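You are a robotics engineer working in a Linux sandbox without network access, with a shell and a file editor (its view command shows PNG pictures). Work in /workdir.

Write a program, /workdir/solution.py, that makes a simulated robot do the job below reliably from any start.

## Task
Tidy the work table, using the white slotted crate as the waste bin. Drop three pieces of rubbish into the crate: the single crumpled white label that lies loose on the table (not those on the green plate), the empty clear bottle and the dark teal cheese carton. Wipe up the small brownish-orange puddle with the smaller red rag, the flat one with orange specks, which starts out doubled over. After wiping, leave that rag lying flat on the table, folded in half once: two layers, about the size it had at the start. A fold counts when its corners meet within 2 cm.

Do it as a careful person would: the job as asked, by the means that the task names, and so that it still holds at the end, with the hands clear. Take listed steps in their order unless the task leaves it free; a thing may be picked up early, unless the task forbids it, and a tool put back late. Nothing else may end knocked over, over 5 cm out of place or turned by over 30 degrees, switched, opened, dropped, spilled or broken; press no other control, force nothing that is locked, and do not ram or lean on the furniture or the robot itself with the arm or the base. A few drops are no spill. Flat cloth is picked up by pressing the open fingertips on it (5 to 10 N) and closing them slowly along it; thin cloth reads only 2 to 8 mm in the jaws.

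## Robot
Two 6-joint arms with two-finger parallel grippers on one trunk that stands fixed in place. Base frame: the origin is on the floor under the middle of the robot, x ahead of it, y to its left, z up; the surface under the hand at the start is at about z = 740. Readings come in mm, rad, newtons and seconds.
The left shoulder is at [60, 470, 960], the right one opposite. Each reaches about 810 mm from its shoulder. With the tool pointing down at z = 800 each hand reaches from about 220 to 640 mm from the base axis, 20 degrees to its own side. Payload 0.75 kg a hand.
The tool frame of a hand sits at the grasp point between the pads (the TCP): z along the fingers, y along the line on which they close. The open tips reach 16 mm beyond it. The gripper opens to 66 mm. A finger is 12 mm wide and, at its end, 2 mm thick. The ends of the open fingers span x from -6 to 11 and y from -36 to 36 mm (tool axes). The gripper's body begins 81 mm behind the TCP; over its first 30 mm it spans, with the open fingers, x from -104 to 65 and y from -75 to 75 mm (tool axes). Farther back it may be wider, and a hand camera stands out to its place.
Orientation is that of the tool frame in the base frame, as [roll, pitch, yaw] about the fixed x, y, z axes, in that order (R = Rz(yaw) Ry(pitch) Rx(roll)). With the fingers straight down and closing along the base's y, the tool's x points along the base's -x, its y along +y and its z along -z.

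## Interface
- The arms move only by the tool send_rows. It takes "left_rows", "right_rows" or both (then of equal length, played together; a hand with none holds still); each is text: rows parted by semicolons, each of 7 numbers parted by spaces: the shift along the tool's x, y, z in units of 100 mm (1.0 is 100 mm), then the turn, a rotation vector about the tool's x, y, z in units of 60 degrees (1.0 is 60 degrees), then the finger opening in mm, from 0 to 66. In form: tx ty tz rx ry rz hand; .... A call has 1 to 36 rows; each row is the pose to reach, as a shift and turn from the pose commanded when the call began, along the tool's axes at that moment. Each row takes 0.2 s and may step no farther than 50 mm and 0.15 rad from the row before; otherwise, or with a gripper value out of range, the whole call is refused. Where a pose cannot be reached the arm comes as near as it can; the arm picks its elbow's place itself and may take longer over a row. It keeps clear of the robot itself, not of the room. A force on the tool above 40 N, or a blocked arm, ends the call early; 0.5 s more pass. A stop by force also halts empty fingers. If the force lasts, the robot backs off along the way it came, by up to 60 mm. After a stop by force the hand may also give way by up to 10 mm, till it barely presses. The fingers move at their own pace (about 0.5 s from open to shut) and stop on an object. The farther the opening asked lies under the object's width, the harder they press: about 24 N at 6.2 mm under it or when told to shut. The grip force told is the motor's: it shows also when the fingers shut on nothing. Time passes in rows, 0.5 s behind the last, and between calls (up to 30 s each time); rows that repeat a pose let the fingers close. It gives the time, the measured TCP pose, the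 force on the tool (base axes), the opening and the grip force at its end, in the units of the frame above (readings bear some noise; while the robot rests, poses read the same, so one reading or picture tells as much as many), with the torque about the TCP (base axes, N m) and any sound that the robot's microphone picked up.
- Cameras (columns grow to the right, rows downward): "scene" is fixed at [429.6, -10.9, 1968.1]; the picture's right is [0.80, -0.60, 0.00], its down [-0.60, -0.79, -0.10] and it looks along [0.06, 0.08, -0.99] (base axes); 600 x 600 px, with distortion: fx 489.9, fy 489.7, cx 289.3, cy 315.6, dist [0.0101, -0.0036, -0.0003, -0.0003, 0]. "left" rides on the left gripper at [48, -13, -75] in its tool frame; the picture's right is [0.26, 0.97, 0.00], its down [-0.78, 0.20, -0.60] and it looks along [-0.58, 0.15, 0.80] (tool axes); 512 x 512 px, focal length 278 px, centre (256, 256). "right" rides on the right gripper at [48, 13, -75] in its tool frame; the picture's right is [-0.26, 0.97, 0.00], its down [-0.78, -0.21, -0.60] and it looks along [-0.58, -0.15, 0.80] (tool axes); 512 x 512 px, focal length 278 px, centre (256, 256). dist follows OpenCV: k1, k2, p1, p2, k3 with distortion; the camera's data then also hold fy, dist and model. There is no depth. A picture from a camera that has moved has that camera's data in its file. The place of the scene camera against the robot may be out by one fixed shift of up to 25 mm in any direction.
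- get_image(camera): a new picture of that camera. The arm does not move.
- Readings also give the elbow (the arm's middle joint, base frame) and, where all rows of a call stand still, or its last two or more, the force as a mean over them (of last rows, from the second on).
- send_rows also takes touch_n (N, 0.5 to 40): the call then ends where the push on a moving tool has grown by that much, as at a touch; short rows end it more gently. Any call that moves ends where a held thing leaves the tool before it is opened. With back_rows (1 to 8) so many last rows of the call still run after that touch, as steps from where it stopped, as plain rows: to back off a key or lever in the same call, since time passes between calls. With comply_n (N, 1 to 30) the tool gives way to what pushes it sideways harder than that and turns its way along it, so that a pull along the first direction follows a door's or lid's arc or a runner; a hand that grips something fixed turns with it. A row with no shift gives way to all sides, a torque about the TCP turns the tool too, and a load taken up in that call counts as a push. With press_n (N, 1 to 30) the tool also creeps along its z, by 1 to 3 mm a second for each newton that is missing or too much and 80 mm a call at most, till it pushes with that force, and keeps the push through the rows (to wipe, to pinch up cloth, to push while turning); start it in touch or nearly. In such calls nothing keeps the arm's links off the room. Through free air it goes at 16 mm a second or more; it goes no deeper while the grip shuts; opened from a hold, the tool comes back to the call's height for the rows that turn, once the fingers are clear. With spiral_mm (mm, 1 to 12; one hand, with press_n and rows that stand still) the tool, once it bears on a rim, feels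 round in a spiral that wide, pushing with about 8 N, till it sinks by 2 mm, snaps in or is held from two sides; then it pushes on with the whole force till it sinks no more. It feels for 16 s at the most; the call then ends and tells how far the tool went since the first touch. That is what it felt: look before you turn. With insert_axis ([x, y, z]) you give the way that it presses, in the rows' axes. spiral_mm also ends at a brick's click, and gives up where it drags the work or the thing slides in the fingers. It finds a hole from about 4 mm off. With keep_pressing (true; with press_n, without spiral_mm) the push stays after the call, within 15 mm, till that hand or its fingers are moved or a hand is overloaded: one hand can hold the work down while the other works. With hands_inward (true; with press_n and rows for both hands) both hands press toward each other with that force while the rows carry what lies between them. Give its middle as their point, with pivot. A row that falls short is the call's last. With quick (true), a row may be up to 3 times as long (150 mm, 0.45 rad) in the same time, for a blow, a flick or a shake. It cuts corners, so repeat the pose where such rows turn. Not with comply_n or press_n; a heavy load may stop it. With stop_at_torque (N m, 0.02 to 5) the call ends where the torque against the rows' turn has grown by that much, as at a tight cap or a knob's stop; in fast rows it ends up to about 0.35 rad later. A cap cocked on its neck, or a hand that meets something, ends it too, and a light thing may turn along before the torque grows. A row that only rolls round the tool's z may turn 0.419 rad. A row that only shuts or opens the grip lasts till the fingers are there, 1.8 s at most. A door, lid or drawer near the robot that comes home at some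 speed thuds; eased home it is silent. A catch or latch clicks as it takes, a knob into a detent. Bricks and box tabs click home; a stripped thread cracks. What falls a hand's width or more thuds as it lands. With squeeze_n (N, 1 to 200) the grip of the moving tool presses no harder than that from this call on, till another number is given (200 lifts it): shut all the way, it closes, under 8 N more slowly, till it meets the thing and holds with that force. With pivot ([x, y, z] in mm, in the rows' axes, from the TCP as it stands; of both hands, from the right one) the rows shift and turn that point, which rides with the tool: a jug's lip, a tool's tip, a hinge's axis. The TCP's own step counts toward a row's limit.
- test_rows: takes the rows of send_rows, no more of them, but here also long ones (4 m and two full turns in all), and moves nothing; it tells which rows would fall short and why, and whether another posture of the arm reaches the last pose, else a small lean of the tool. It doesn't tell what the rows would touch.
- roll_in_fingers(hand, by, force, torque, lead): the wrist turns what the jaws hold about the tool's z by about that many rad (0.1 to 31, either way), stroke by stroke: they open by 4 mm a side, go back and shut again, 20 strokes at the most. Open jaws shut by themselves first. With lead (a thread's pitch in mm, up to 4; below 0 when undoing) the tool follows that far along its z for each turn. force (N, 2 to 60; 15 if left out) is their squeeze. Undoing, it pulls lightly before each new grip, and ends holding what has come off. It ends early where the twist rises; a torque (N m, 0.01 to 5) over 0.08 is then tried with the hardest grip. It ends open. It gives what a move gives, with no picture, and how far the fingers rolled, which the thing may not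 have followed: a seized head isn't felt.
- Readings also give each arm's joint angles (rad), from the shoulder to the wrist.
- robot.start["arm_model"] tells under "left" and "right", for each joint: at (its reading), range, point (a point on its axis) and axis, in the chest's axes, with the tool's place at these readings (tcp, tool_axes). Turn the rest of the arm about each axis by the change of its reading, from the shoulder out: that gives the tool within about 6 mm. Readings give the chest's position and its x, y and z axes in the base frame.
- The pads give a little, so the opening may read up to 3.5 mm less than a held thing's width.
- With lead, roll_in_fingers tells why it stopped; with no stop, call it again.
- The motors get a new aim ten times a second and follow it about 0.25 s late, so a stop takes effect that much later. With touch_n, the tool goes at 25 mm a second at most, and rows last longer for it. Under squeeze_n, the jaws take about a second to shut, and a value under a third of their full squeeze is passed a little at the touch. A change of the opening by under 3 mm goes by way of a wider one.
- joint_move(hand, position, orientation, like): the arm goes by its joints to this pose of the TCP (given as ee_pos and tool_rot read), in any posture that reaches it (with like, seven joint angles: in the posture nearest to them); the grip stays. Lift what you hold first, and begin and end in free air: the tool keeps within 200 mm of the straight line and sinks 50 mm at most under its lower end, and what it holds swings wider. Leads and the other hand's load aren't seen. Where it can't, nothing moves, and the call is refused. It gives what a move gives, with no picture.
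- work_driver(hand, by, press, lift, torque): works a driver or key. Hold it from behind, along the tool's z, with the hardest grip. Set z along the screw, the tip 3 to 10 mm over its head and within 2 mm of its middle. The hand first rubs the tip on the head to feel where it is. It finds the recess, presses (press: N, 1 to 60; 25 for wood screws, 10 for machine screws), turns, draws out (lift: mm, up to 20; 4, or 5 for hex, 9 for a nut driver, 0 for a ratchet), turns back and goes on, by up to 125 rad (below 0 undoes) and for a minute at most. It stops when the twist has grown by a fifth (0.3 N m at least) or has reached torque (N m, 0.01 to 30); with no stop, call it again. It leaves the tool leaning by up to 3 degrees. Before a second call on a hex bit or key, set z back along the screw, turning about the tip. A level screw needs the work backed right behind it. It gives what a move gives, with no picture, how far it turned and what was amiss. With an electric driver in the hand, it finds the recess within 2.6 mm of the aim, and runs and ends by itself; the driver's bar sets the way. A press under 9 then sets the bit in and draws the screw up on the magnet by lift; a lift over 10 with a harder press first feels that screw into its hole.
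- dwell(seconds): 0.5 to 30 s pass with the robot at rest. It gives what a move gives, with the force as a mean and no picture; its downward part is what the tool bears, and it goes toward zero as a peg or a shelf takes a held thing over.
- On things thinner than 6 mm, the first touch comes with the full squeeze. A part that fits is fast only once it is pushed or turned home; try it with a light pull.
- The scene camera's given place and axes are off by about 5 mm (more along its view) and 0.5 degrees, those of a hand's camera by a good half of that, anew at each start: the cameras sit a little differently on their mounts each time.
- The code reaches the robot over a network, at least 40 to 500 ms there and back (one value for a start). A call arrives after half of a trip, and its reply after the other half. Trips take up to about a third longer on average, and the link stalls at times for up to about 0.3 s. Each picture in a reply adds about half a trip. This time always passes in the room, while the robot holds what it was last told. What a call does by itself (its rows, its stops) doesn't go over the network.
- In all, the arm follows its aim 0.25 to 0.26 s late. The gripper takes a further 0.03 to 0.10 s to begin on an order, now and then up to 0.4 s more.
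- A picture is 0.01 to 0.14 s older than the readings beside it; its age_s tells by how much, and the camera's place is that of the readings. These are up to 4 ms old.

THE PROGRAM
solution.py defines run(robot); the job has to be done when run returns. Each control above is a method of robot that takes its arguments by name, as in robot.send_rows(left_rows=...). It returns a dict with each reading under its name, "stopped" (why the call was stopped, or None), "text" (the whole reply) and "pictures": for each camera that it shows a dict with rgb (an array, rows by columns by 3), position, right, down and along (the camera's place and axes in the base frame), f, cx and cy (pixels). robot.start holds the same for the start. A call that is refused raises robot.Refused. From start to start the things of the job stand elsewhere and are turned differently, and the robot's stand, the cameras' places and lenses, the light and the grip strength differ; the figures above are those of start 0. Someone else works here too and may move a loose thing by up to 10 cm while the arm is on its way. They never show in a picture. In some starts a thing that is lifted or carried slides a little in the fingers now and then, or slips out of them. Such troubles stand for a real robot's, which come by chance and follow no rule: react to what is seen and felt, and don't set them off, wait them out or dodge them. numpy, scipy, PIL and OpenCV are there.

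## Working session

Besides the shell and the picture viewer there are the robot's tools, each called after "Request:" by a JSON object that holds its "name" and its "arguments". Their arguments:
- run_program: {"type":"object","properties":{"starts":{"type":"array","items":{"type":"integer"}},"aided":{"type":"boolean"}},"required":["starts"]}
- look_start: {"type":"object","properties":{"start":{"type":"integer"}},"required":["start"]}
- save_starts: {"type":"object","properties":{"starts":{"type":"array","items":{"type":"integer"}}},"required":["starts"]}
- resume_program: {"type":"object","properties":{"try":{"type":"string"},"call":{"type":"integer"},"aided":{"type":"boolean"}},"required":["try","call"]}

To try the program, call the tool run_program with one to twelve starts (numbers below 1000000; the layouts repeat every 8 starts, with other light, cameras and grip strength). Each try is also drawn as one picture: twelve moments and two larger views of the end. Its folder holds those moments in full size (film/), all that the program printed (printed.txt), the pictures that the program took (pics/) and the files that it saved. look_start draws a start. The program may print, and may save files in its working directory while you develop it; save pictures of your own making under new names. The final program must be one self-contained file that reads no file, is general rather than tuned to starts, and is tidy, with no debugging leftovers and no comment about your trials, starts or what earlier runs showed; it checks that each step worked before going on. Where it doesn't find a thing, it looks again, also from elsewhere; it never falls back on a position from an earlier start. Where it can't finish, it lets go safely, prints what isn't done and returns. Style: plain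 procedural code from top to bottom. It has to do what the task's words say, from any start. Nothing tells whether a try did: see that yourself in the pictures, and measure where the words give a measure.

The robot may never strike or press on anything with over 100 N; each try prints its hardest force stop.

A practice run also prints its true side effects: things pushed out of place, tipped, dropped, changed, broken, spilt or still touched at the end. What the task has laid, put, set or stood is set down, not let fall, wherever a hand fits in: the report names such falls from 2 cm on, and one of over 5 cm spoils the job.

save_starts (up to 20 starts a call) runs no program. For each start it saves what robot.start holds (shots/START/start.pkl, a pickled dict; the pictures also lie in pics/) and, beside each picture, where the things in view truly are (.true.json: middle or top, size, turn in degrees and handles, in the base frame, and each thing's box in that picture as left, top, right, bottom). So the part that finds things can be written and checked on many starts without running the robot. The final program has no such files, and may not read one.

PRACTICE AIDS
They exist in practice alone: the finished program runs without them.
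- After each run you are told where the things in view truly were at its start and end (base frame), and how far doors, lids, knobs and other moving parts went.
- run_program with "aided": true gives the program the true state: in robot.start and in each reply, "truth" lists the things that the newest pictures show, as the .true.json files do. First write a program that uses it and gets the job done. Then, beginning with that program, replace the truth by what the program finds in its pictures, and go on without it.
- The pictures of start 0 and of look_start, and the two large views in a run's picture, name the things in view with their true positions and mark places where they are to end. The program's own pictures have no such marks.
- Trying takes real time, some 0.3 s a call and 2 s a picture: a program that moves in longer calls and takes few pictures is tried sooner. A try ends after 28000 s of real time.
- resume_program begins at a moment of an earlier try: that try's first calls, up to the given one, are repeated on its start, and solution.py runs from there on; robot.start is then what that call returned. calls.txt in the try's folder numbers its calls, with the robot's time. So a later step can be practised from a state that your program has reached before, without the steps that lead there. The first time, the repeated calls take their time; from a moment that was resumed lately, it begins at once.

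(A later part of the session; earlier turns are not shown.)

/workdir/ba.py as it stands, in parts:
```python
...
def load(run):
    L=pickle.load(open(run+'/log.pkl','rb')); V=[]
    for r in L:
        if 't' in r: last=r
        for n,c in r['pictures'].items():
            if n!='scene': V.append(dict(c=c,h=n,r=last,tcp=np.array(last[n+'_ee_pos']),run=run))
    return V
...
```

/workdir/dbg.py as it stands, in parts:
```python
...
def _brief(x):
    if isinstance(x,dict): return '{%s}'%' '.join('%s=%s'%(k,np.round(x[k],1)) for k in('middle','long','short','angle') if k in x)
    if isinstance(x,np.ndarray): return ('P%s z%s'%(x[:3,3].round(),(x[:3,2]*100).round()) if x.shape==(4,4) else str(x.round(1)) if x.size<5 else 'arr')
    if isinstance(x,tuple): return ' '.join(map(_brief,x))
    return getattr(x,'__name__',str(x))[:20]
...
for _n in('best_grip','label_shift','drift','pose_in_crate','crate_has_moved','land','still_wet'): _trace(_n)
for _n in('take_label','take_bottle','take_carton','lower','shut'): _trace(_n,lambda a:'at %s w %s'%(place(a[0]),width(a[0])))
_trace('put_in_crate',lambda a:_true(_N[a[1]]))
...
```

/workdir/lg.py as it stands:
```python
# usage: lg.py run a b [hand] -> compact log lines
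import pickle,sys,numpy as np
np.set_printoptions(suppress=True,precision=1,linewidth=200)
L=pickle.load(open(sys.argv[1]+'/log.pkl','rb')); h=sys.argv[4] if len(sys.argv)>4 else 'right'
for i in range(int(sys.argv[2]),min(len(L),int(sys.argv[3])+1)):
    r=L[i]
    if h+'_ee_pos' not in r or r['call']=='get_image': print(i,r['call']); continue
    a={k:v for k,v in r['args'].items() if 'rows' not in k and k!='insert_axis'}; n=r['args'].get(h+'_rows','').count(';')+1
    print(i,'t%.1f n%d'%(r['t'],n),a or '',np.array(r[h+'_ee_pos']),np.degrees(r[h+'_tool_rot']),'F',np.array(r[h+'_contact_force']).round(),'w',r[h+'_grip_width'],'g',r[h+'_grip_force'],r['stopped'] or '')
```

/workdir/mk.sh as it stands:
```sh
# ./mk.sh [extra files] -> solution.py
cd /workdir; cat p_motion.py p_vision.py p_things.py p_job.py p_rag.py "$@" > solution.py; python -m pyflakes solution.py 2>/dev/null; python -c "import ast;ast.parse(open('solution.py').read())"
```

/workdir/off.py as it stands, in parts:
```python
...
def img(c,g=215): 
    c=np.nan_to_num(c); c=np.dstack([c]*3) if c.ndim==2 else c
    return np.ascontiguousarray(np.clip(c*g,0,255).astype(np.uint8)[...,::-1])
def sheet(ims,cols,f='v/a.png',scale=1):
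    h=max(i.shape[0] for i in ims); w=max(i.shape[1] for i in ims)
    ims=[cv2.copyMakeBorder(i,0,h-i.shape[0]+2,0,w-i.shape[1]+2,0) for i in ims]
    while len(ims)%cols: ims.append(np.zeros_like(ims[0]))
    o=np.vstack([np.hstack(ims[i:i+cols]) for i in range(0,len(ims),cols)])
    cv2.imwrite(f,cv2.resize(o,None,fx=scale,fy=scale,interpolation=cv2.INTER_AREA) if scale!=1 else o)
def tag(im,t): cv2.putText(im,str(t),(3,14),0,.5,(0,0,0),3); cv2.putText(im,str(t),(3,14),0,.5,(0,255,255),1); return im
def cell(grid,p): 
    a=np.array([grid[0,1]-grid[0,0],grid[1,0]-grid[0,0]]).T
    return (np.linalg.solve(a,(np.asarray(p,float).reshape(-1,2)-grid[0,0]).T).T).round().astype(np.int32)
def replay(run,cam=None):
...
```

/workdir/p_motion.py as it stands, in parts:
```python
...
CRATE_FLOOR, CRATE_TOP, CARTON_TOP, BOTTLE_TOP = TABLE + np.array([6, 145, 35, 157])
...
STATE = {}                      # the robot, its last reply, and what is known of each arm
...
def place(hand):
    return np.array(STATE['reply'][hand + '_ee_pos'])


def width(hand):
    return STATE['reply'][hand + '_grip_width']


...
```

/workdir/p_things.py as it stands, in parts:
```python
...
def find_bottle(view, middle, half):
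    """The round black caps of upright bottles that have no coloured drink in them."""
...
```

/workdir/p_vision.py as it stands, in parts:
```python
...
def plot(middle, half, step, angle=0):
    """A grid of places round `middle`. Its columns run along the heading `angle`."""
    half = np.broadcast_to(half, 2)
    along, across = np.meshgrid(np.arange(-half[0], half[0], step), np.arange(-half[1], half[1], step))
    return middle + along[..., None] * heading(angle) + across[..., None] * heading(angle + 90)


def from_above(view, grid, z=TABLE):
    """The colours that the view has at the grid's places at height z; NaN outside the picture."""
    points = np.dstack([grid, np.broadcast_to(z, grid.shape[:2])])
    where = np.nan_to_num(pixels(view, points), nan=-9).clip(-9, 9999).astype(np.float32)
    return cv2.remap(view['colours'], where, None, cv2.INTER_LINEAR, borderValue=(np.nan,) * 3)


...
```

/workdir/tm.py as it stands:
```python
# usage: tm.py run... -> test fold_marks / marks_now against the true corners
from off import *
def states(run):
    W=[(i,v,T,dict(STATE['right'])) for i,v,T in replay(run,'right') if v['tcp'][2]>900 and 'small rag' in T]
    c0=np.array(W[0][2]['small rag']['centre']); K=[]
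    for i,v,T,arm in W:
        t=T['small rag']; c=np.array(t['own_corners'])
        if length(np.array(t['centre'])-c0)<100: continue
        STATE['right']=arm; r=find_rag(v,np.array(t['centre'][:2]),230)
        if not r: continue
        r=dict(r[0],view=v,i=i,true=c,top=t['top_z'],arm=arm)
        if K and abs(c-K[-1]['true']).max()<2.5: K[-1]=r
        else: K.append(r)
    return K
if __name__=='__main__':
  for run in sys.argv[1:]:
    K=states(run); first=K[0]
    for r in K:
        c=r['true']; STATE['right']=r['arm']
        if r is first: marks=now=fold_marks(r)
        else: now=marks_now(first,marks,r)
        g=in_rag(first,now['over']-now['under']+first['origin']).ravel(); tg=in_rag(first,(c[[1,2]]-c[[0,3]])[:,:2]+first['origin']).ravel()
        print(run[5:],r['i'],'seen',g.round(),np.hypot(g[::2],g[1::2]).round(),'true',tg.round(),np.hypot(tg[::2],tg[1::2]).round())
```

```bash
cd /workdir && python - <<'E'
s=open('dbg.py').read()
s=s.replace("    if isinstance(x,dict): return","    if isinstance(x,dict) and 'over' in x: return 'seen %s'%np.linalg.norm(x['over']-x['under'],axis=1).round()\n    if isinstance(x,dict): return")
s=s.replace("lambda a:'at %s w %s'%(place(a[0]),width(a[0])))","lambda a:'at %s w %s g %s'%(place(a[0]),width(a[0]),STATE['reply'][a[0]+'_grip_force']))")
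open('dbg.py','w').write(s)
E
./mk.sh dbg.py
```

```text
(no output)
```

Request:
{"name": "run_program", "arguments": {"starts": [4,5,6,7], "aided": true}}

```text
start 4: the program ran to its end; ended at 318 s after 187 calls; force stops 0; side effects: none; picture: runs/022_start4/film.png
truly, at the start (base frame, mm): crumpled label middle [360.0, 350.0, 742.0], its own corners [[342.0, 370.0, 740.0], [338.0, 334.0, 742.0], [378.0, 330.0, 742.0], [382.0, 366.0, 740.0]], 100% lying open; slotted crate middle [716.0, 372.0, 812.0], turned -90.0 degrees; empty bottle middle [411.0, 251.0, 817.0], turned 167.0 degrees; cheese carton middle [320.0, 250.0, 757.0], turned -90.0 degrees; small rag middle [380.0, 130.0, 742.0], its own corners [[278.0, 126.0, 740.0], [300.0, 130.0, 743.0], [465.0, 86.0, 744.0], [446.0, 58.0, 740.0]], 69% lying open; white work table top [588.0, 67.0, 740.0], turned -90.0 degrees; bottle cap middle [411.0, 251.0, 888.0], turned 167.0 degrees; large rag middle [320.0, -370.0, 751.0], its own corners [[279.0, -273.0, 740.0], [336.0, -466.0, 740.0], [389.0, -445.0, 740.0], [337.0, -270.0, 740.0]], 43% lying open; paper strip middle [551.0, -281.0, 740.0], its own corners [[562.0, -274.0, 741.0], [522.0, -284.0, 740.0], [524.0, -290.0, 740.0], [578.0, -281.0, 741.0]], 100% lying open; label sheet middle [701.0, -394.0, 741.0], its own corners [[560.0, -267.0, 740.0], [530.0, -475.0, 740.0], [840.0, -520.0, 746.0], [870.0, -313.0, 751.0]], 100% lying open; paper strip middle [706.0, -343.0, 741.0], its own corners [[593.0, -338.0, 741.0], [593.0, -341.0, 741.0], [815.0, -360.0, 744.0], [767.0, -340.0, 741.0]], 100% lying open
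truly, at the end (base frame, mm): crumpled label middle [655.0, 361.0, 751.0], its own corners [[656.0, 383.0, 745.0], [638.0, 357.0, 750.0], [641.0, 356.0, 756.0], [672.0, 347.0, 746.0]], 51% lying open; slotted crate middle [716.0, 369.0, 812.0], turned -90.0 degrees; empty bottle middle [688.0, 485.0, 769.0], turned 89.0 degrees; cheese carton middle [605.0, 264.0, 806.0], turned 34.0 degrees; small rag middle [319.0, -88.0, 744.0], its own corners [[234.0, -118.0, 745.0], [238.0, -99.0, 743.0], [390.0, -138.0, 744.0], [386.0, -143.0, 740.0]], 57% lying open; white work table top [588.0, 67.0, 740.0], turned -90.0 degrees; large rag middle [320.0, -370.0, 751.0], its own corners [[279.0, -273.0, 740.0], [336.0, -466.0, 740.0], [389.0, -445.0, 740.0], [337.0, -270.0, 740.0]], 43% lying open; bottle cap middle [617.0, 486.0, 769.0], turned 89.0 degrees
TRUE [  5. -19.   4.  -5.] = [20.  8.] top 761 open 0.57 calls 188 cpu 21

start 5: the program ran to its end; ended at 303 s after 211 calls; force stops 1, the hardest at 40 N; side effects: spoilt label on the floor; picture: runs/022_start5/film.png
truly, at the start (base frame, mm): crumpled label middle [360.0, 200.0, 742.0], its own corners [[342.0, 220.0, 740.0], [338.0, 183.0, 742.0], [378.0, 180.0, 742.0], [382.0, 216.0, 740.0]], 100% lying open; slotted crate middle [708.0, 359.0, 812.0], turned -61.0 degrees; empty bottle middle [521.0, 8.0, 817.0], turned 78.0 degrees; cheese carton middle [320.0, 100.0, 757.0], turned -90.0 degrees; small rag middle [380.0, -20.0, 742.0], its own corners [[278.0, -24.0, 740.0], [300.0, -20.0, 743.0], [465.0, -64.0, 744.0], [446.0, -92.0, 740.0]], 69% lying open; white work table top [587.0, -84.0, 740.0], turned -90.0 degrees; bottle cap middle [521.0, 8.0, 888.0], turned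 78.0 degrees; paper label middle [526.0, -175.0, 750.0], its own corners [[505.0, -192.0, 756.0], [510.0, -153.0, 756.0], [548.0, -157.0, 746.0], [543.0, -197.0, 745.0]], 100% lying open; paper label middle [542.0, -142.0, 751.0], its own corners [[557.0, -165.0, 745.0], [565.0, -126.0, 748.0], [528.0, -120.0, 762.0], [518.0, -157.0, 753.0]], 100% lying open; paper label middle [540.0, -152.0, 751.0], its own corners [[516.0, -141.0, 761.0], [552.0, -126.0, 752.0], [566.0, -163.0, 746.0], [528.0, -177.0, 749.0]], 100% lying open; glue cap middle [461.0, -271.0, 753.0], turned -57.0 degrees; paper label middle [537.0, -206.0, 748.0], its own corners [[516.0, -188.0, 753.0], [520.0, -228.0, 753.0], [559.0, -224.0, 746.0], [554.0, -184.0, 743.0]], 100% lying open; paper label middle [581.0, -115.0, 750.0], its own corners [[608.0, -107.0, 750.0], [573.0, -89.0, 759.0], [554.0, -123.0, 751.0], [589.0, -141.0, 743.0]], 100% lying open; paper label middle [565.0, -163.0, 745.0], its own corners [[575.0, -189.0, 744.0], [591.0, -152.0, 744.0], [554.0, -137.0, 749.0], [539.0, -174.0, 748.0]], 100% lying open; bottle cap middle [690.0, -64.0, 888.0], turned -94.0 degrees; paper label middle [554.0, -193.0, 745.0], its own corners [[566.0, -219.0, 744.0], [529.0, -205.0, 750.0], [543.0, -168.0, 746.0], [580.0, -182.0, 743.0]], 100% lying open
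truly, at the end (base frame, mm): slotted crate middle [708.0, 359.0, 812.0], turned -61.0 degrees; empty bottle middle [521.0, 8.0, 817.0], turned 78.0 degrees; cheese carton middle [651.0, 329.0, 762.0], turned -11.0 degrees; small rag middle [331.0, -221.0, 743.0], its own corners [[234.0, -225.0, 742.0], [246.0, -216.0, 743.0], [401.0, -284.0, 744.0], [397.0, -287.0, 740.0]], 61% lying open; white work table top [587.0, -84.0, 740.0], turned -90.0 degrees; large rag middle [320.0, -520.0, 751.0], its own corners [[279.0, -423.0, 740.0], [336.0, -616.0, 740.0], [389.0, -596.0, 740.0], [337.0, -421.0, 740.0]], 43% lying open; paper strip middle [551.0, -431.0, 740.0], its own corners [[562.0, -424.0, 741.0], [522.0, -434.0, 740.0], [524.0, -441.0, 740.0], [578.0, -431.0, 741.0]], 100% lying open; glue cap middle [461.0, -271.0, 753.0], turned -57.0 degrees
Not done: binning the label: the label was not found
Not done: binning the bottle: the bottle could not be carried to the crate
TRUE [ 10. -11.   3.  -4.] = [15.  6.] top 756 open 0.61 calls 212 cpu 22

start 6: the program ran to its end; ended at 260 s after 145 calls; force stops 0; side effects: none; picture: runs/022_start6/film.png
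truly, at the start (base frame, mm): crumpled label middle [360.0, 250.0, 742.0], its own corners [[342.0, 270.0, 740.0], [338.0, 233.0, 742.0], [378.0, 230.0, 742.0], [382.0, 266.0, 740.0]], 100% lying open; slotted crate middle [762.0, 375.0, 812.0], turned 119.0 degrees; empty bottle middle [436.0, 212.0, 817.0], turned 24.0 degrees; cheese carton middle [320.0, 150.0, 757.0], turned -90.0 degrees; small rag middle [380.0, 30.0, 742.0], its own corners [[278.0, 26.0, 740.0], [300.0, 30.0, 743.0], [465.0, -14.0, 744.0], [446.0, -42.0, 740.0]], 69% lying open; white work table top [587.0, -34.0, 740.0], turned -90.0 degrees; bottle cap middle [436.0, 212.0, 888.0], turned 24.0 degrees; glue cap middle [461.0, -221.0, 753.0], turned -57.0 degrees; paper label middle [526.0, -125.0, 750.0], its own corners [[505.0, -142.0, 756.0], [510.0, -103.0, 756.0], [548.0, -107.0, 746.0], [543.0, -147.0, 745.0]], 100% lying open; paper label middle [542.0, -92.0, 751.0], its own corners [[557.0, -115.0, 745.0], [565.0, -76.0, 748.0], [528.0, -70.0, 762.0], [518.0, -107.0, 753.0]], 100% lying open; paper label middle [540.0, -102.0, 751.0], its own corners [[516.0, -91.0, 761.0], [552.0, -76.0, 752.0], [566.0, -113.0, 746.0], [528.0, -127.0, 749.0]], 100% lying open; paper label middle [537.0, -156.0, 748.0], its own corners [[516.0, -138.0, 753.0], [520.0, -178.0, 753.0], [559.0, -174.0, 746.0], [554.0, -134.0, 743.0]], 100% lying open; paper label middle [545.0, -169.0, 748.0], its own corners [[521.0, -154.0, 751.0], [531.0, -193.0, 753.0], [569.0, -183.0, 746.0], [559.0, -144.0, 745.0]], 100% lying open; paper label middle [554.0, -143.0, 745.0], its own corners [[566.0, -169.0, 744.0], [529.0, -155.0, 750.0], [543.0, -118.0, 746.0], [580.0, -132.0, 743.0]], 100% lying open; paper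 label middle [565.0, -113.0, 745.0], its own corners [[575.0, -139.0, 744.0], [591.0, -102.0, 744.0], [554.0, -87.0, 749.0], [539.0, -124.0, 748.0]], 100% lying open; paper label middle [581.0, -65.0, 750.0], its own corners [[608.0, -57.0, 750.0], [573.0, -39.0, 759.0], [554.0, -73.0, 751.0], [589.0, -91.0, 743.0]], 100% lying open
truly, at the end (base frame, mm): crumpled label middle [749.0, 307.0, 749.0], its own corners [[761.0, 284.0, 750.0], [767.0, 320.0, 747.0], [730.0, 317.0, 761.0], [747.0, 316.0, 747.0]], 71% lying open; slotted crate middle [762.0, 375.0, 812.0], turned 119.0 degrees; empty bottle middle [626.0, 357.0, 822.0], turned 49.0 degrees; cheese carton middle [794.0, 433.0, 762.0], turned 0.0 degrees; small rag middle [326.0, -178.0, 743.0], its own corners [[232.0, -193.0, 742.0], [239.0, -182.0, 744.0], [402.0, -234.0, 744.0], [400.0, -236.0, 740.0]], 60% lying open; white work table top [587.0, -34.0, 740.0], turned -90.0 degrees; large rag middle [320.0, -470.0, 751.0], its own corners [[279.0, -373.0, 740.0], [336.0, -566.0, 740.0], [389.0, -546.0, 740.0], [337.0, -371.0, 740.0]], 43% lying open; bottle cap middle [626.0, 357.0, 893.0], turned 49.0 degrees; paper strip middle [551.0, -381.0, 740.0], its own corners [[562.0, -374.0, 741.0], [522.0, -384.0, 740.0], [524.0, -391.0, 740.0], [578.0, -381.0, 741.0]], 100% lying open; glue cap middle [461.0, -221.0, 753.0], turned -57.0 degrees
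TRUE [  6. -11.   2.  -2.] = [13.  5.] top 757 open 0.6 calls 146 cpu 18

start 7: the program ran to its end; ended at 302 s after 149 calls; force stops 0; side effects: none; picture: runs/022_start7/film.png
truly, at the start (base frame, mm): crumpled label middle [360.0, 200.0, 742.0], its own corners [[342.0, 220.0, 740.0], [338.0, 183.0, 742.0], [378.0, 180.0, 742.0], [382.0, 216.0, 740.0]], 100% lying open; slotted crate middle [760.0, 337.0, 812.0], turned -150.0 degrees; empty bottle middle [445.0, 132.0, 817.0], turned 116.0 degrees; cheese carton middle [320.0, 100.0, 757.0], turned -90.0 degrees; small rag middle [380.0, -20.0, 742.0], its own corners [[278.0, -24.0, 740.0], [300.0, -20.0, 743.0], [465.0, -64.0, 744.0], [446.0, -92.0, 740.0]], 69% lying open; white work table top [587.0, -84.0, 740.0], turned -90.0 degrees; bottle cap middle [445.0, 132.0, 888.0], turned 116.0 degrees; paper label middle [526.0, -175.0, 750.0], its own corners [[505.0, -192.0, 756.0], [510.0, -153.0, 756.0], [548.0, -157.0, 746.0], [543.0, -197.0, 745.0]], 100% lying open; glue cap middle [461.0, -271.0, 753.0], turned -57.0 degrees; paper label middle [542.0, -142.0, 751.0], its own corners [[557.0, -165.0, 745.0], [565.0, -126.0, 748.0], [528.0, -120.0, 762.0], [518.0, -157.0, 753.0]], 100% lying open; paper label middle [540.0, -152.0, 751.0], its own corners [[516.0, -141.0, 761.0], [552.0, -126.0, 752.0], [566.0, -163.0, 746.0], [528.0, -177.0, 749.0]], 100% lying open; paper label middle [537.0, -206.0, 748.0], its own corners [[516.0, -188.0, 753.0], [520.0, -228.0, 753.0], [559.0, -224.0, 746.0], [554.0, -184.0, 743.0]], 100% lying open; paper label middle [581.0, -115.0, 750.0], its own corners [[608.0, -107.0, 750.0], [573.0, -89.0, 759.0], [554.0, -123.0, 751.0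], [589.0, -141.0, 743.0]], 100% lying open; paper label middle [565.0, -163.0, 745.0], its own corners [[575.0, -189.0, 744.0], [591.0, -152.0, 744.0], [554.0, -137.0, 749.0], [539.0, -174.0, 748.0]], 100% lying open; paper label middle [554.0, -193.0, 745.0], its own corners [[566.0, -219.0, 744.0], [529.0, -205.0, 750.0], [543.0, -168.0, 746.0], [580.0, -182.0, 743.0]], 100% lying open; paper label middle [545.0, -219.0, 748.0], its own corners [[521.0, -204.0, 751.0], [531.0, -243.0, 753.0], [569.0, -233.0, 746.0], [559.0, -194.0, 745.0]], 100% lying open
truly, at the end (base frame, mm): crumpled label middle [806.0, 384.0, 748.0], its own corners [[830.0, 394.0, 747.0], [798.0, 408.0, 754.0], [782.0, 374.0, 748.0], [811.0, 361.0, 745.0]], 92% lying open; slotted crate middle [760.0, 338.0, 812.0], turned -150.0 degrees; empty bottle middle [635.0, 427.0, 769.0], turned 78.0 degrees; cheese carton middle [747.0, 186.0, 774.0], turned -77.0 degrees; small rag middle [332.0, -228.0, 743.0], its own corners [[236.0, -234.0, 744.0], [245.0, -225.0, 744.0], [403.0, -290.0, 744.0], [401.0, -292.0, 740.0]], 61% lying open; white work table top [587.0, -84.0, 740.0], turned -90.0 degrees; large rag middle [320.0, -520.0, 751.0], its own corners [[279.0, -423.0, 740.0], [336.0, -616.0, 740.0], [389.0, -596.0, 740.0], [337.0, -421.0, 740.0]], 43% lying open; bottle cap middle [565.0, 440.0, 769.0], turned 78.0 degrees; paper strip middle [551.0, -431.0, 740.0], its own corners [[562.0, -424.0, 741.0], [522.0, -434.0, 740.0], [524.0, -441.0, 740.0], [578.0, -431.0, 741.0]], 100% lying open; glue cap middle [461.0, -271.0, 753.0], turned -57.0 degrees
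TRUE [  8. -10.   2.  -2.] = [13.  5.] top 756 open 0.61 calls 150 cpu 16
```

```bash
cd /workdir
cut -c1-190 runs/022_start5/note.txt | head -62
```

```text
5 t11 seek(left find_carton) -> {middle=[335.3 102.4] long=122.3 short=57.1 angle=87.6} [320 100 757]
9 t13 calibrate(left) -> True [-1.8  2.3 -0. ] [ 0.2  1.7 -0.1]
11 t14 seek(left find_carton) -> {middle=[328.6  94.8] long=126.9 short=57.6 angle=87.6} [320 100 757]
15 t23 locate_crate() -> None {middle=[702. 366.] angle=30.0}[708 359 812]
19 t30 seek(left find_bottle) -> {middle=[522.1   5.3] long=36.6 short=33.8 angle=3.2} [521   8 817]
25 t39 seek(left find_label) -> {middle=[367.1 198.1] long=49.0 short=41.2 angle=172.4} [360 200 742]
25 t39 best_grip(left label) -> P[367. 198. 756.] z[   0.    0. -100.] 55.03274009571891 
29 t44 label_shift() -> [-8. -6.] 
36 t60 shut(left 6) -> None at [358.7 188.1 755.6] w 0.7 g 33.2
36 t60 take_label(left) -> arr at [358.7 188.1 755.6] w 0.7 g 33.2
39 t65 pose_in_crate(left) -> P[660. 352. 763.] z[ 10.  -2. -99.] 
40 t69 put_in_crate(left label) -> False [697 347 972]
62 t96 seek(left find_label) -> None [-387 -864 1797]
69 t107 seek(left find_bottle) -> {middle=[522.    4.3] long=40.3 short=28.6 angle=135.0} [521   8 817]
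69 t107 best_grip(left bottle) -> P[522.   4. 885.] z[ 33. -33. -88.] 66.0 
  ! 72 stopped in row 1 (left hand): the force on the tool passed its limit at 40 N (the readings
73 t110 take_bottle(left) -> None at [520.9  15.5 970.7] w 66.0 g 0.0
78 t114 seek(left find_bottle) -> {middle=[518.3   6.3] long=36.4 short=28.7 angle=106.9} [521   8 817]
78 t114 best_grip(left bottle) -> P[518.   6. 885.] z[ 33. -33. -88.] 66.0 
84 t120 take_bottle(left) -> None at [516.8   7.2 940.9] w 66.0 g 0.1
89 t124 seek(left find_bottle) -> {middle=[518.9  10.9] long=32.5 short=28.2 angle=26.6} [521   8 817]
89 t124 best_grip(left bottle) -> P[519.  11. 885.] z[ 33. -33. -88.] 66.0 
93 t127 take_bottle(left) -> None at [519.5  10.6 950.3] w 66.0 g 0.0
102 t140 seek(left find_bottle) -> {middle=[519.2   5.4] long=34.5 short=30.7 angle=90.0} [521   8 817]
102 t140 best_grip(left bottle) -> P[519.   5. 885.] z[ 33. -33. -88.] 66.0 
106 t144 take_bottle(left) -> None at [519.    5.7 948.4] w 66.0 g 0.1
111 t148 seek(left find_bottle) -> {middle=[519.5   9. ] long=32.5 short=32.1 angle=130.9} [521   8 817]
111 t148 best_grip(left bottle) -> P[519.   9. 885.] z[ 33. -33. -88.] 66.0 
115 t152 take_bottle(left) -> None at [518.    8.9 943.8] w 66.0 g 0.0
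120 t156 seek(left find_bottle) -> {middle=[522.5   5.3] long=31.5 short=28.5 angle=90.0} [521   8 817]
120 t156 best_grip(left bottle) -> P[522.   5. 885.] z[ 33. -33. -88.] 66.0 
124 t159 take_bottle(left) -> None at [524.2   5.  947.8] w 66.0 g 0.1
  ! 130 out of reach
134 t175 seek(left find_carton) -> {middle=[327.8  93.7] long=127.2 short=57.5 angle=87.7} [320 100 757]
134 t175 best_grip(left carton) -> P[328.  94. 765.] z[   0.    0. -100.] 66.0 
140 t182 drift() -> [-6.5 -3. ] 
143 t186 lower(left) -> True at [322.8  86.4 767.9] w 66.0 g 0.0
144 t189 take_carton(left) -> arr at [322.5  86.6 766.2] w 57.4 g 32.7
147 t193 pose_in_crate(left) -> P[654. 331. 836.] z[   5.   -1. -100.] 
149 t199 crate_has_moved() -> False 
154 t210 put_in_crate(left carton) -> True [651 329 762]
159 t218 seek(right find_rag) -> {middle=[373.4 -32.4] long=212.2 short=96.7 angle=346.3} [380 -20 742]
163 t221 calibrate(right) -> True [-0.6 -0.9 -0. ] [-6.4  2.8  2.6]
167 t229 seek(right find_puddle) -> {middle=[ 345.5 -166.8] long=51.2 short=45.4 angle=87.8} 
169 t231 seek(right find_rag) -> {middle=[374.8 -29.2] long=209.9 short=96.0 angle=346.8} [380 -20 742]
169 t231 best_grip(right rag) -> P[375. -55. 756.] z[   0.    0. -100.] 24 
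175 t237 drift() -> [ 3.  -2.5] 
180 t244 drift() -> [ 5. -1.] 
180 t244 land(right) -> True 
186 t255 still_wet(right) -> None 
188 t257 seek(right find_rag) -> {middle=[ 329.5 -222.5] long=208.6 short=96.4 angle=344.8} [ 335 -214  742]
188 t257 fold_marks() -> seen [22. 35.] TRUE [ 21.  -9.  16. -31.] = [23. 35.] top 751 open 0.68
192 t263 drift() -> [ 4. -4.] 
198 t272 drift() -> [ 4. -1.] 
198 t272 land(right) -> True 
199 t283 shut(right 4) -> None at [ 305.  -219.1  757.9] w 1.3 g 33.0
208 t294 pull_upper_layer(right) -> True TRUE [ 10. -11.   3.  -4.] = [15.  6.] top 756 open 0.61
210 t296 seek(right find_rag) -> {middle=[ 327.7 -225.4] long=213.6 short=84.0 angle=342.3} [ 331 -221  743]
210 t296 marks_now() -> seen [15.  1.] TRUE [ 10. -11.   3.  -4.] = [15.  6.] top 756 open 0.61
```

```bash
cd /workdir && python lg.py runs/022_start5 31 41 left; python lg.py runs/022_start5 69 73 left | cut -c1-420; python - <<'E'
import pickle
L=pickle.load(open('/workdir/runs/022_start5/log.pkl','rb'))
for i in range(34,46):
    t=[t for t in L[i].get('truth',[]) if t['name']=='crumpled label']
    if t: print(i,t[0]['centre'],t[0].get('top_z'),t[0].get('lies_open'))
E
grep -h "shut(left\|put_in\|!\|pull_up\|marks_now\|shut(right" runs/022_start[467]/note.txt | cut -c1-150
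```

```text
31 t46.2 n1  [357.9 205.5 817.3] [178.7  -2.   82.6] F [ 9. -8. -2.] w 55.0 g 0.0 
32 t47.5 n4  [358.5 191.8 780.9] [178.3  -1.8  82.6] F [-9. 10.  6.] w 55.0 g 0.0 
33 t49.7 n8 {'press_n': 6} [359.8 190.2 756.6] [178.2  -1.7  82.6] F [-9. 10.  6.] w 55.0 g 0.1 
34 t51.9 n8 {'press_n': 6} [360.6 189.7 755.7] [178.   -1.7  82.5] F [-6.  8. 11.] w 55.4 g 1.8 
35 t54.0 n8 {'press_n': 6} [360.7 189.7 755.7] [178.   -1.7  82.5] F [-8.  9. 12.] w 55.7 g 2.1 
36 t60.2 n11 {'press_n': 6} [358.7 188.1 755.6] [178.   -1.9  82.8] F [-9.  7. 13.] w 0.7 g 33.2 
37 t60.9 n1  [358.7 188.  755.6] [178.   -2.   82.8] F [-5.  5. 12.] w 0.7 g 32.7 
38 t62.5 n5  [354.3 193.2 785.8] [179.4  -3.3  82.6] F [ -3.   2. -10.] w 0.7 g 32.6 
39 t64.7 n8  [357.4 190.7 963.7] [179.4  -3.4  82.7] F [-1.  1. -9.] w 0.7 g 33.0 
40 t69.2 n12  [682.7 343.6 967.2] [178.1  23.7 167.6] F [-34.   7.  -8.] w 0.4 g 33.4 
41 t71.8 n10  [375.6 190.9 960. ] [177.4  -0.4 138.5] F [ 14. -12.   1.] w 66.0 g 0.1 
69 get_image
70 t108.3 n3  [ 523.4    5.  1005.7] [176.8  27.8 133.5] F [-9. 11. -1.] w 66.0 g 0.0 
71 t109.1 n1  [522.3  14.2 971.7] [177.   26.  133.6] F [ 26. -28.   5.] w 66.0 g 0.1 
72 t109.7 n4  [520.9  15.5 970.7] [177.   25.7 133.6] F [-18.  19.  -8.] w 66.0 g 0.0 stopped in row 1 (left hand): the force on the tool passed its limit at 40 N (the readings are from after the stop); the commanded pose is now the measured one
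73 get_image
34 [360.0, 200.0, 742.0] 744.0 1.0
35 [360.0, 200.0, 742.0] 744.0 1.0
36 [360.0, 181.0, 756.0] 770.0 0.3
37 [360.0, 181.0, 756.0] 770.0 0.3
38 [355.0, 185.0, 785.0] 800.0 0.27
39 [355.0, 179.0, 963.0] 977.0 0.28
40 [697.0, 347.0, 972.0] 988.0 0.3
41 [875.0, -1465.0, 1319.0] 1342.0 0.34
42 [900.0, -1737.0, 1337.0] 1349.0 0.6
43 [-80.0, -965.0, 582.0] 596.0 0.56
44 [-113.0, -932.0, 550.0] 564.0 0.53
45 [-1390.0, 835.0, 506.0] 523.0 0.48
38 t59 shut(left 6) -> None at [363.  352.1 757.2] w 1.1 g 27.3
51 t91 put_in_crate(left label) -> True [655 361 751]
73 t128 put_in_crate(left bottle) -> True [688 485 769]
99 t172 put_in_crate(left carton) -> True [605 264 806]
151 t256 shut(right 4) -> None at [291.5 -70.3 759.6] w 1.5 g 32.9
160 t268 pull_upper_layer(right) -> True TRUE [  7. -18.   1.  -4.] = [20.  6.] top 758 open 0.6
162 t271 marks_now() -> seen [19.  5.] TRUE [  7. -18.   1.  -4.] = [20.  6.] top 758 open 0.6
176 t297 shut(right 4) -> None at [286.6 -83.5 759.5] w 1.9 g 33.0
184 t308 pull_upper_layer(right) -> True TRUE [  5. -19.   4.  -5.] = [20.  8.] top 761 open 0.57
186 t311 marks_now() -> seen [17. 10.] TRUE [  5. -19.   4.  -5.] = [20.  8.] top 761 open 0.57
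35 t59 shut(left 6) -> None at [361.2 249.4 759.1] w 1.3 g 28.7
48 t90 put_in_crate(left label) -> True [749 307 749]
70 t129 put_in_crate(left bottle) -> True [626 357 822]
90 t166 put_in_crate(left carton) -> True [794 433 762]
133 t238 shut(right 4) -> None at [ 294.5 -174.5  758.9] w 1.3 g 27.8
142 t250 pull_upper_layer(right) -> True TRUE [  6. -11.   2.  -2.] = [13.  5.] top 757 open 0.6
144 t253 marks_now() -> seen [17.  3.] TRUE [  6. -11.   2.  -2.] = [13.  5.] top 757 open 0.6
37 t74 shut(left 6) -> None at [377.1 204.1 759.7] w 1.1 g 24.2
49 t106 put_in_crate(left label) -> True [806 384 748]
71 t149 put_in_crate(left bottle) -> True [635 427 769]
91 t188 put_in_crate(left carton) -> True [747 186 774]
136 t275 shut(right 4) -> None at [ 305.8 -222.7  757.3] w 1.3 g 25.0
146 t292 pull_upper_layer(right) -> True TRUE [  8. -10.   2.  -2.] = [13.  5.] top 756 open 0.61
148 t295 marks_now() -> seen [14.  0.] TRUE [  8. -10.   2.  -2.] = [13.  5.] top 756 open 0.61
```

```bash
cd /workdir && cat > fp.py <<'E'
# usage: fp.py run... -> per pinch: where it was (rag frame), hand motion, and the motion of the 4 corners
import pickle,sys,numpy as np
np.set_printoptions(suppress=True,precision=0,linewidth=200)
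for run in sys.argv[1:]:
    L=pickle.load(open(run+'/log.pkl','rb')); C=None; S=[]
    for i,r in enumerate(L):
        for t in r.get('truth',[]):
            if t['name']=='small rag': C=np.array(t['own_corners']); top=t['top_z']
        S.append((C,top if C is not None else 0))
    for i,r in enumerate(L):
        a=r['args']
        if 'press_n' in a and 'right_rows' in a and float(a['right_rows'].split()[-1])==0 and float(a['right_rows'].split(';')[0].split()[-1])>5:
            j=i
            while j+1<len(L) and float(L[j+1]['args'].get('right_rows','1').split()[-1])==0: j+=1
            C0=S[i-1][0]; d=(C0[3]-C0[0])[:2]; an=np.arctan2(d[1],d[0])+np.radians(11); u=np.array([np.cos(an),np.sin(an)]); F=np.array([u,[u[1],-u[0]]]).T
            P=lambda k:np.array(L[k]['right_ee_pos'])
            print(run[5:],i,'at',(P(i)-C0[0])[:2]@F+[10,55],'w',r['right_grip_width'],'path',' '.join('%d,%d,%d'%(*((P(k)-P(i))[:2]@F).round(),round((P(k)-P(i))[2])) for k in range(i+2,j+1)))
            for k,n in ((i,'shut'),(j,'pull'),(min(j+4,len(L)-1),'free')): print('    ',n,((S[k][0]-C0)[:,:2]@F).ravel(),'z',S[k][0][:,2]-740,'top',S[k][1])
E
python fp.py runs/022_start? runs/021_start[03]; python rv.py 2 runs/022_start?
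```

```text
022_start4 151 at [74. 36.] w 1.5 path -1,9,3 -5,6,7 -10,10,7 -12,10,7
     shut [ 9. 14.  8. 12.  0.  1. -1.  0.] z [2. 5. 4. 0.] top 751.0
     pull [  7.  20.  -9.  14. -12.  25.  -0.  -1.] z [ 4. 10.  4.  0.] top 762.0
     free [  9.  24.  -7.  13. -13.  26.  -0.  -1.] z [1. 3. 4. 0.] top 758.0
022_start4 176 at [64. 36.] w 1.9 path 0,9,5 -2,9,5 -4,7,6
     shut [ 5.  7.  4.  9. -3.  2. -6.  2.] z [9. 2. 4. 0.] top 758.0
     pull [ 4. 21.  0. 20. -4.  0. -7.  1.] z [8. 3. 4. 0.] top 761.0
     free [ 4. 19.  0. 18. -4.  0. -7.  1.] z [5. 3. 4. 0.] top 761.0
022_start5 199 at [79. 43.] w 1.3 path -6,3,12 -8,4,11 -11,9,10 -13,9,8
     shut [ 7. 11.  7. 11.  0.  1.  0.  0.] z [6. 4. 4. 0.] top 753.0
     pull [  3.  12. -10.  10. -11.  26.   1.  -1.] z [ 3. 10.  4.  0.] top 759.0
     free [  2.  11.  -9.   8. -11.  26.   1.  -1.] z [2. 3. 4. 0.] top 756.0
022_start6 133 at [73. 41.] w 1.3 path -2,2,10 -8,6,9 -11,9,8 -12,11,7
     shut [10. 16.  9. 14.  1. -1. -0. -1.] z [9. 6. 4. 0.] top 752.0
     pull [  4.  15.  -9.  15. -10.  27.   1.  -2.] z [ 3. 11.  4.  0.] top 761.0
     free [  4.  13. -12.  10. -10.  28.   1.  -1.] z [2. 4. 4. 0.] top 757.0
022_start7 136 at [79. 40.] w 1.3 path -2,4,13 -7,6,11 -11,10,9 -12,10,8 -12,10,7
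     shut [ 9. 14.  8. 12.  0.  0.  0.  0.] z [9. 6. 4. 0.] top 753.0
     pull [  3.  12. -11.   8. -12.  28.   1.  -1.] z [4. 7. 4. 0.] top 758.0
     free [  3.  11. -11.   8. -12.  28.   1.  -0.] z [4. 4. 4. 0.] top 756.0
021_start0 45 at [75. 45.] w 1.5 path -1,2,9 -3,1,9 -5,3,8 -10,6,7 -14,7,7
     shut [11. 14.  9.  9.  0.  0.  0.  0.] z [1. 4. 4. 0.] top 753.0
     pull [  7.  15.  -6.  13. -14.  30.  -0.  -1.] z [0. 5. 4. 0.] top 759.0
     free [  5.  11. -10.   6. -14.  30.  -0.  -1.] z [0. 3. 4. 0.] top 756.0
021_start3 53 at [96. 40.] w 1.4 path -3,5,9 1,-2,13 3,-4,13 2,-2,10 -6,8,2 -7,9,3 -5,6,6 -6,8,6 -9,12,5 -11,15,8
     shut [ 3.  3.  4.  6.  3. -1.  0.  0.] z [1. 4. 4. 0.] top 758.0
     pull [ 1.  6. -7. 15. -9. 28.  0.  0.] z [0. 2. 4. 0.] top 766.0
     free [ 1.  6. -8. 12. -9. 30.  0.  0.] z [0. 2. 4. 0.] top 761.0
```

View /workdir/v/a.png

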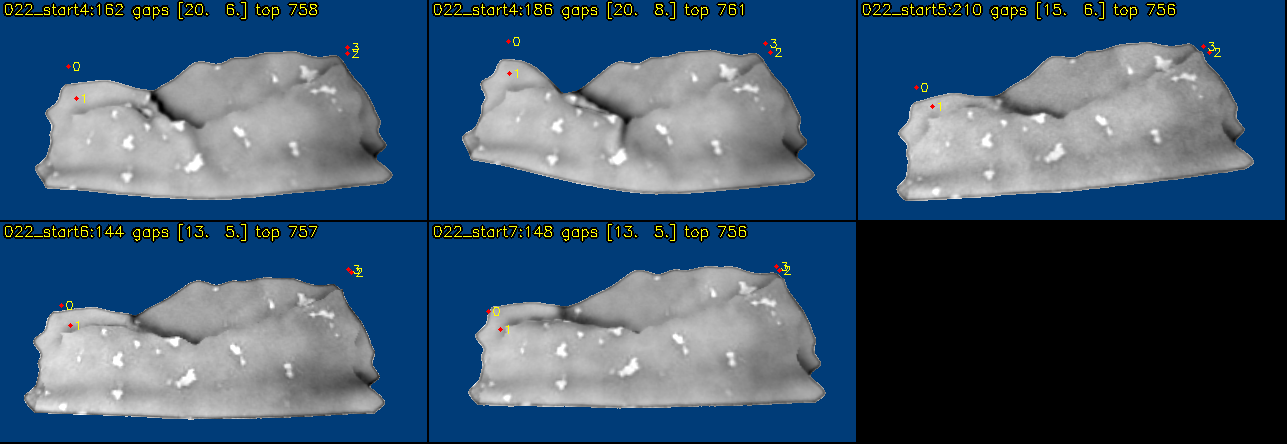

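```bash
cd /workdir && cat > t3.py <<'E'
from off import *
ims=[]
for i,v,T in replay('runs/022_start5','left'):
    if i in (69,73,84,93):
        B=np.array([521.,8]); g=plot(B,70,.55); im=img(from_above(v,g,BOTTLE_TOP-5),230)
        for p in find_bottle(v,B,90): cv2.polylines(im,[cell(g,p['outline'])],True,(0,255,0))
        ims.append(tag(im,i))
        if i==84: ims.append(cv2.resize(img(v['whole'],230),(255,255)))
a=[cv2.imread(sorted(glob.glob('runs/022_start%d/film/*'%s))[-1]) for s in (4,7)]
print(sorted(glob.glob('runs/022_start4/film/*')),a[0].shape)
sheet(ims,5)
E
python t3.py | cut -c1-600
```

```text
['runs/022_start4/film/00_0s.png', 'runs/022_start4/film/01_15s.png', 'runs/022_start4/film/02_29s.png', 'runs/022_start4/film/03_53s.png', 'runs/022_start4/film/04_77s.png', 'runs/022_start4/film/05_102s.png', 'runs/022_start4/film/06_117s.png', 'runs/022_start4/film/07_148s.png', 'runs/022_start4/film/08_175s.png', 'runs/022_start4/film/09_212s.png', 'runs/022_start4/film/10_271s.png', 'runs/022_start4/film/11_318s.png'] (400, 640, 3)
```

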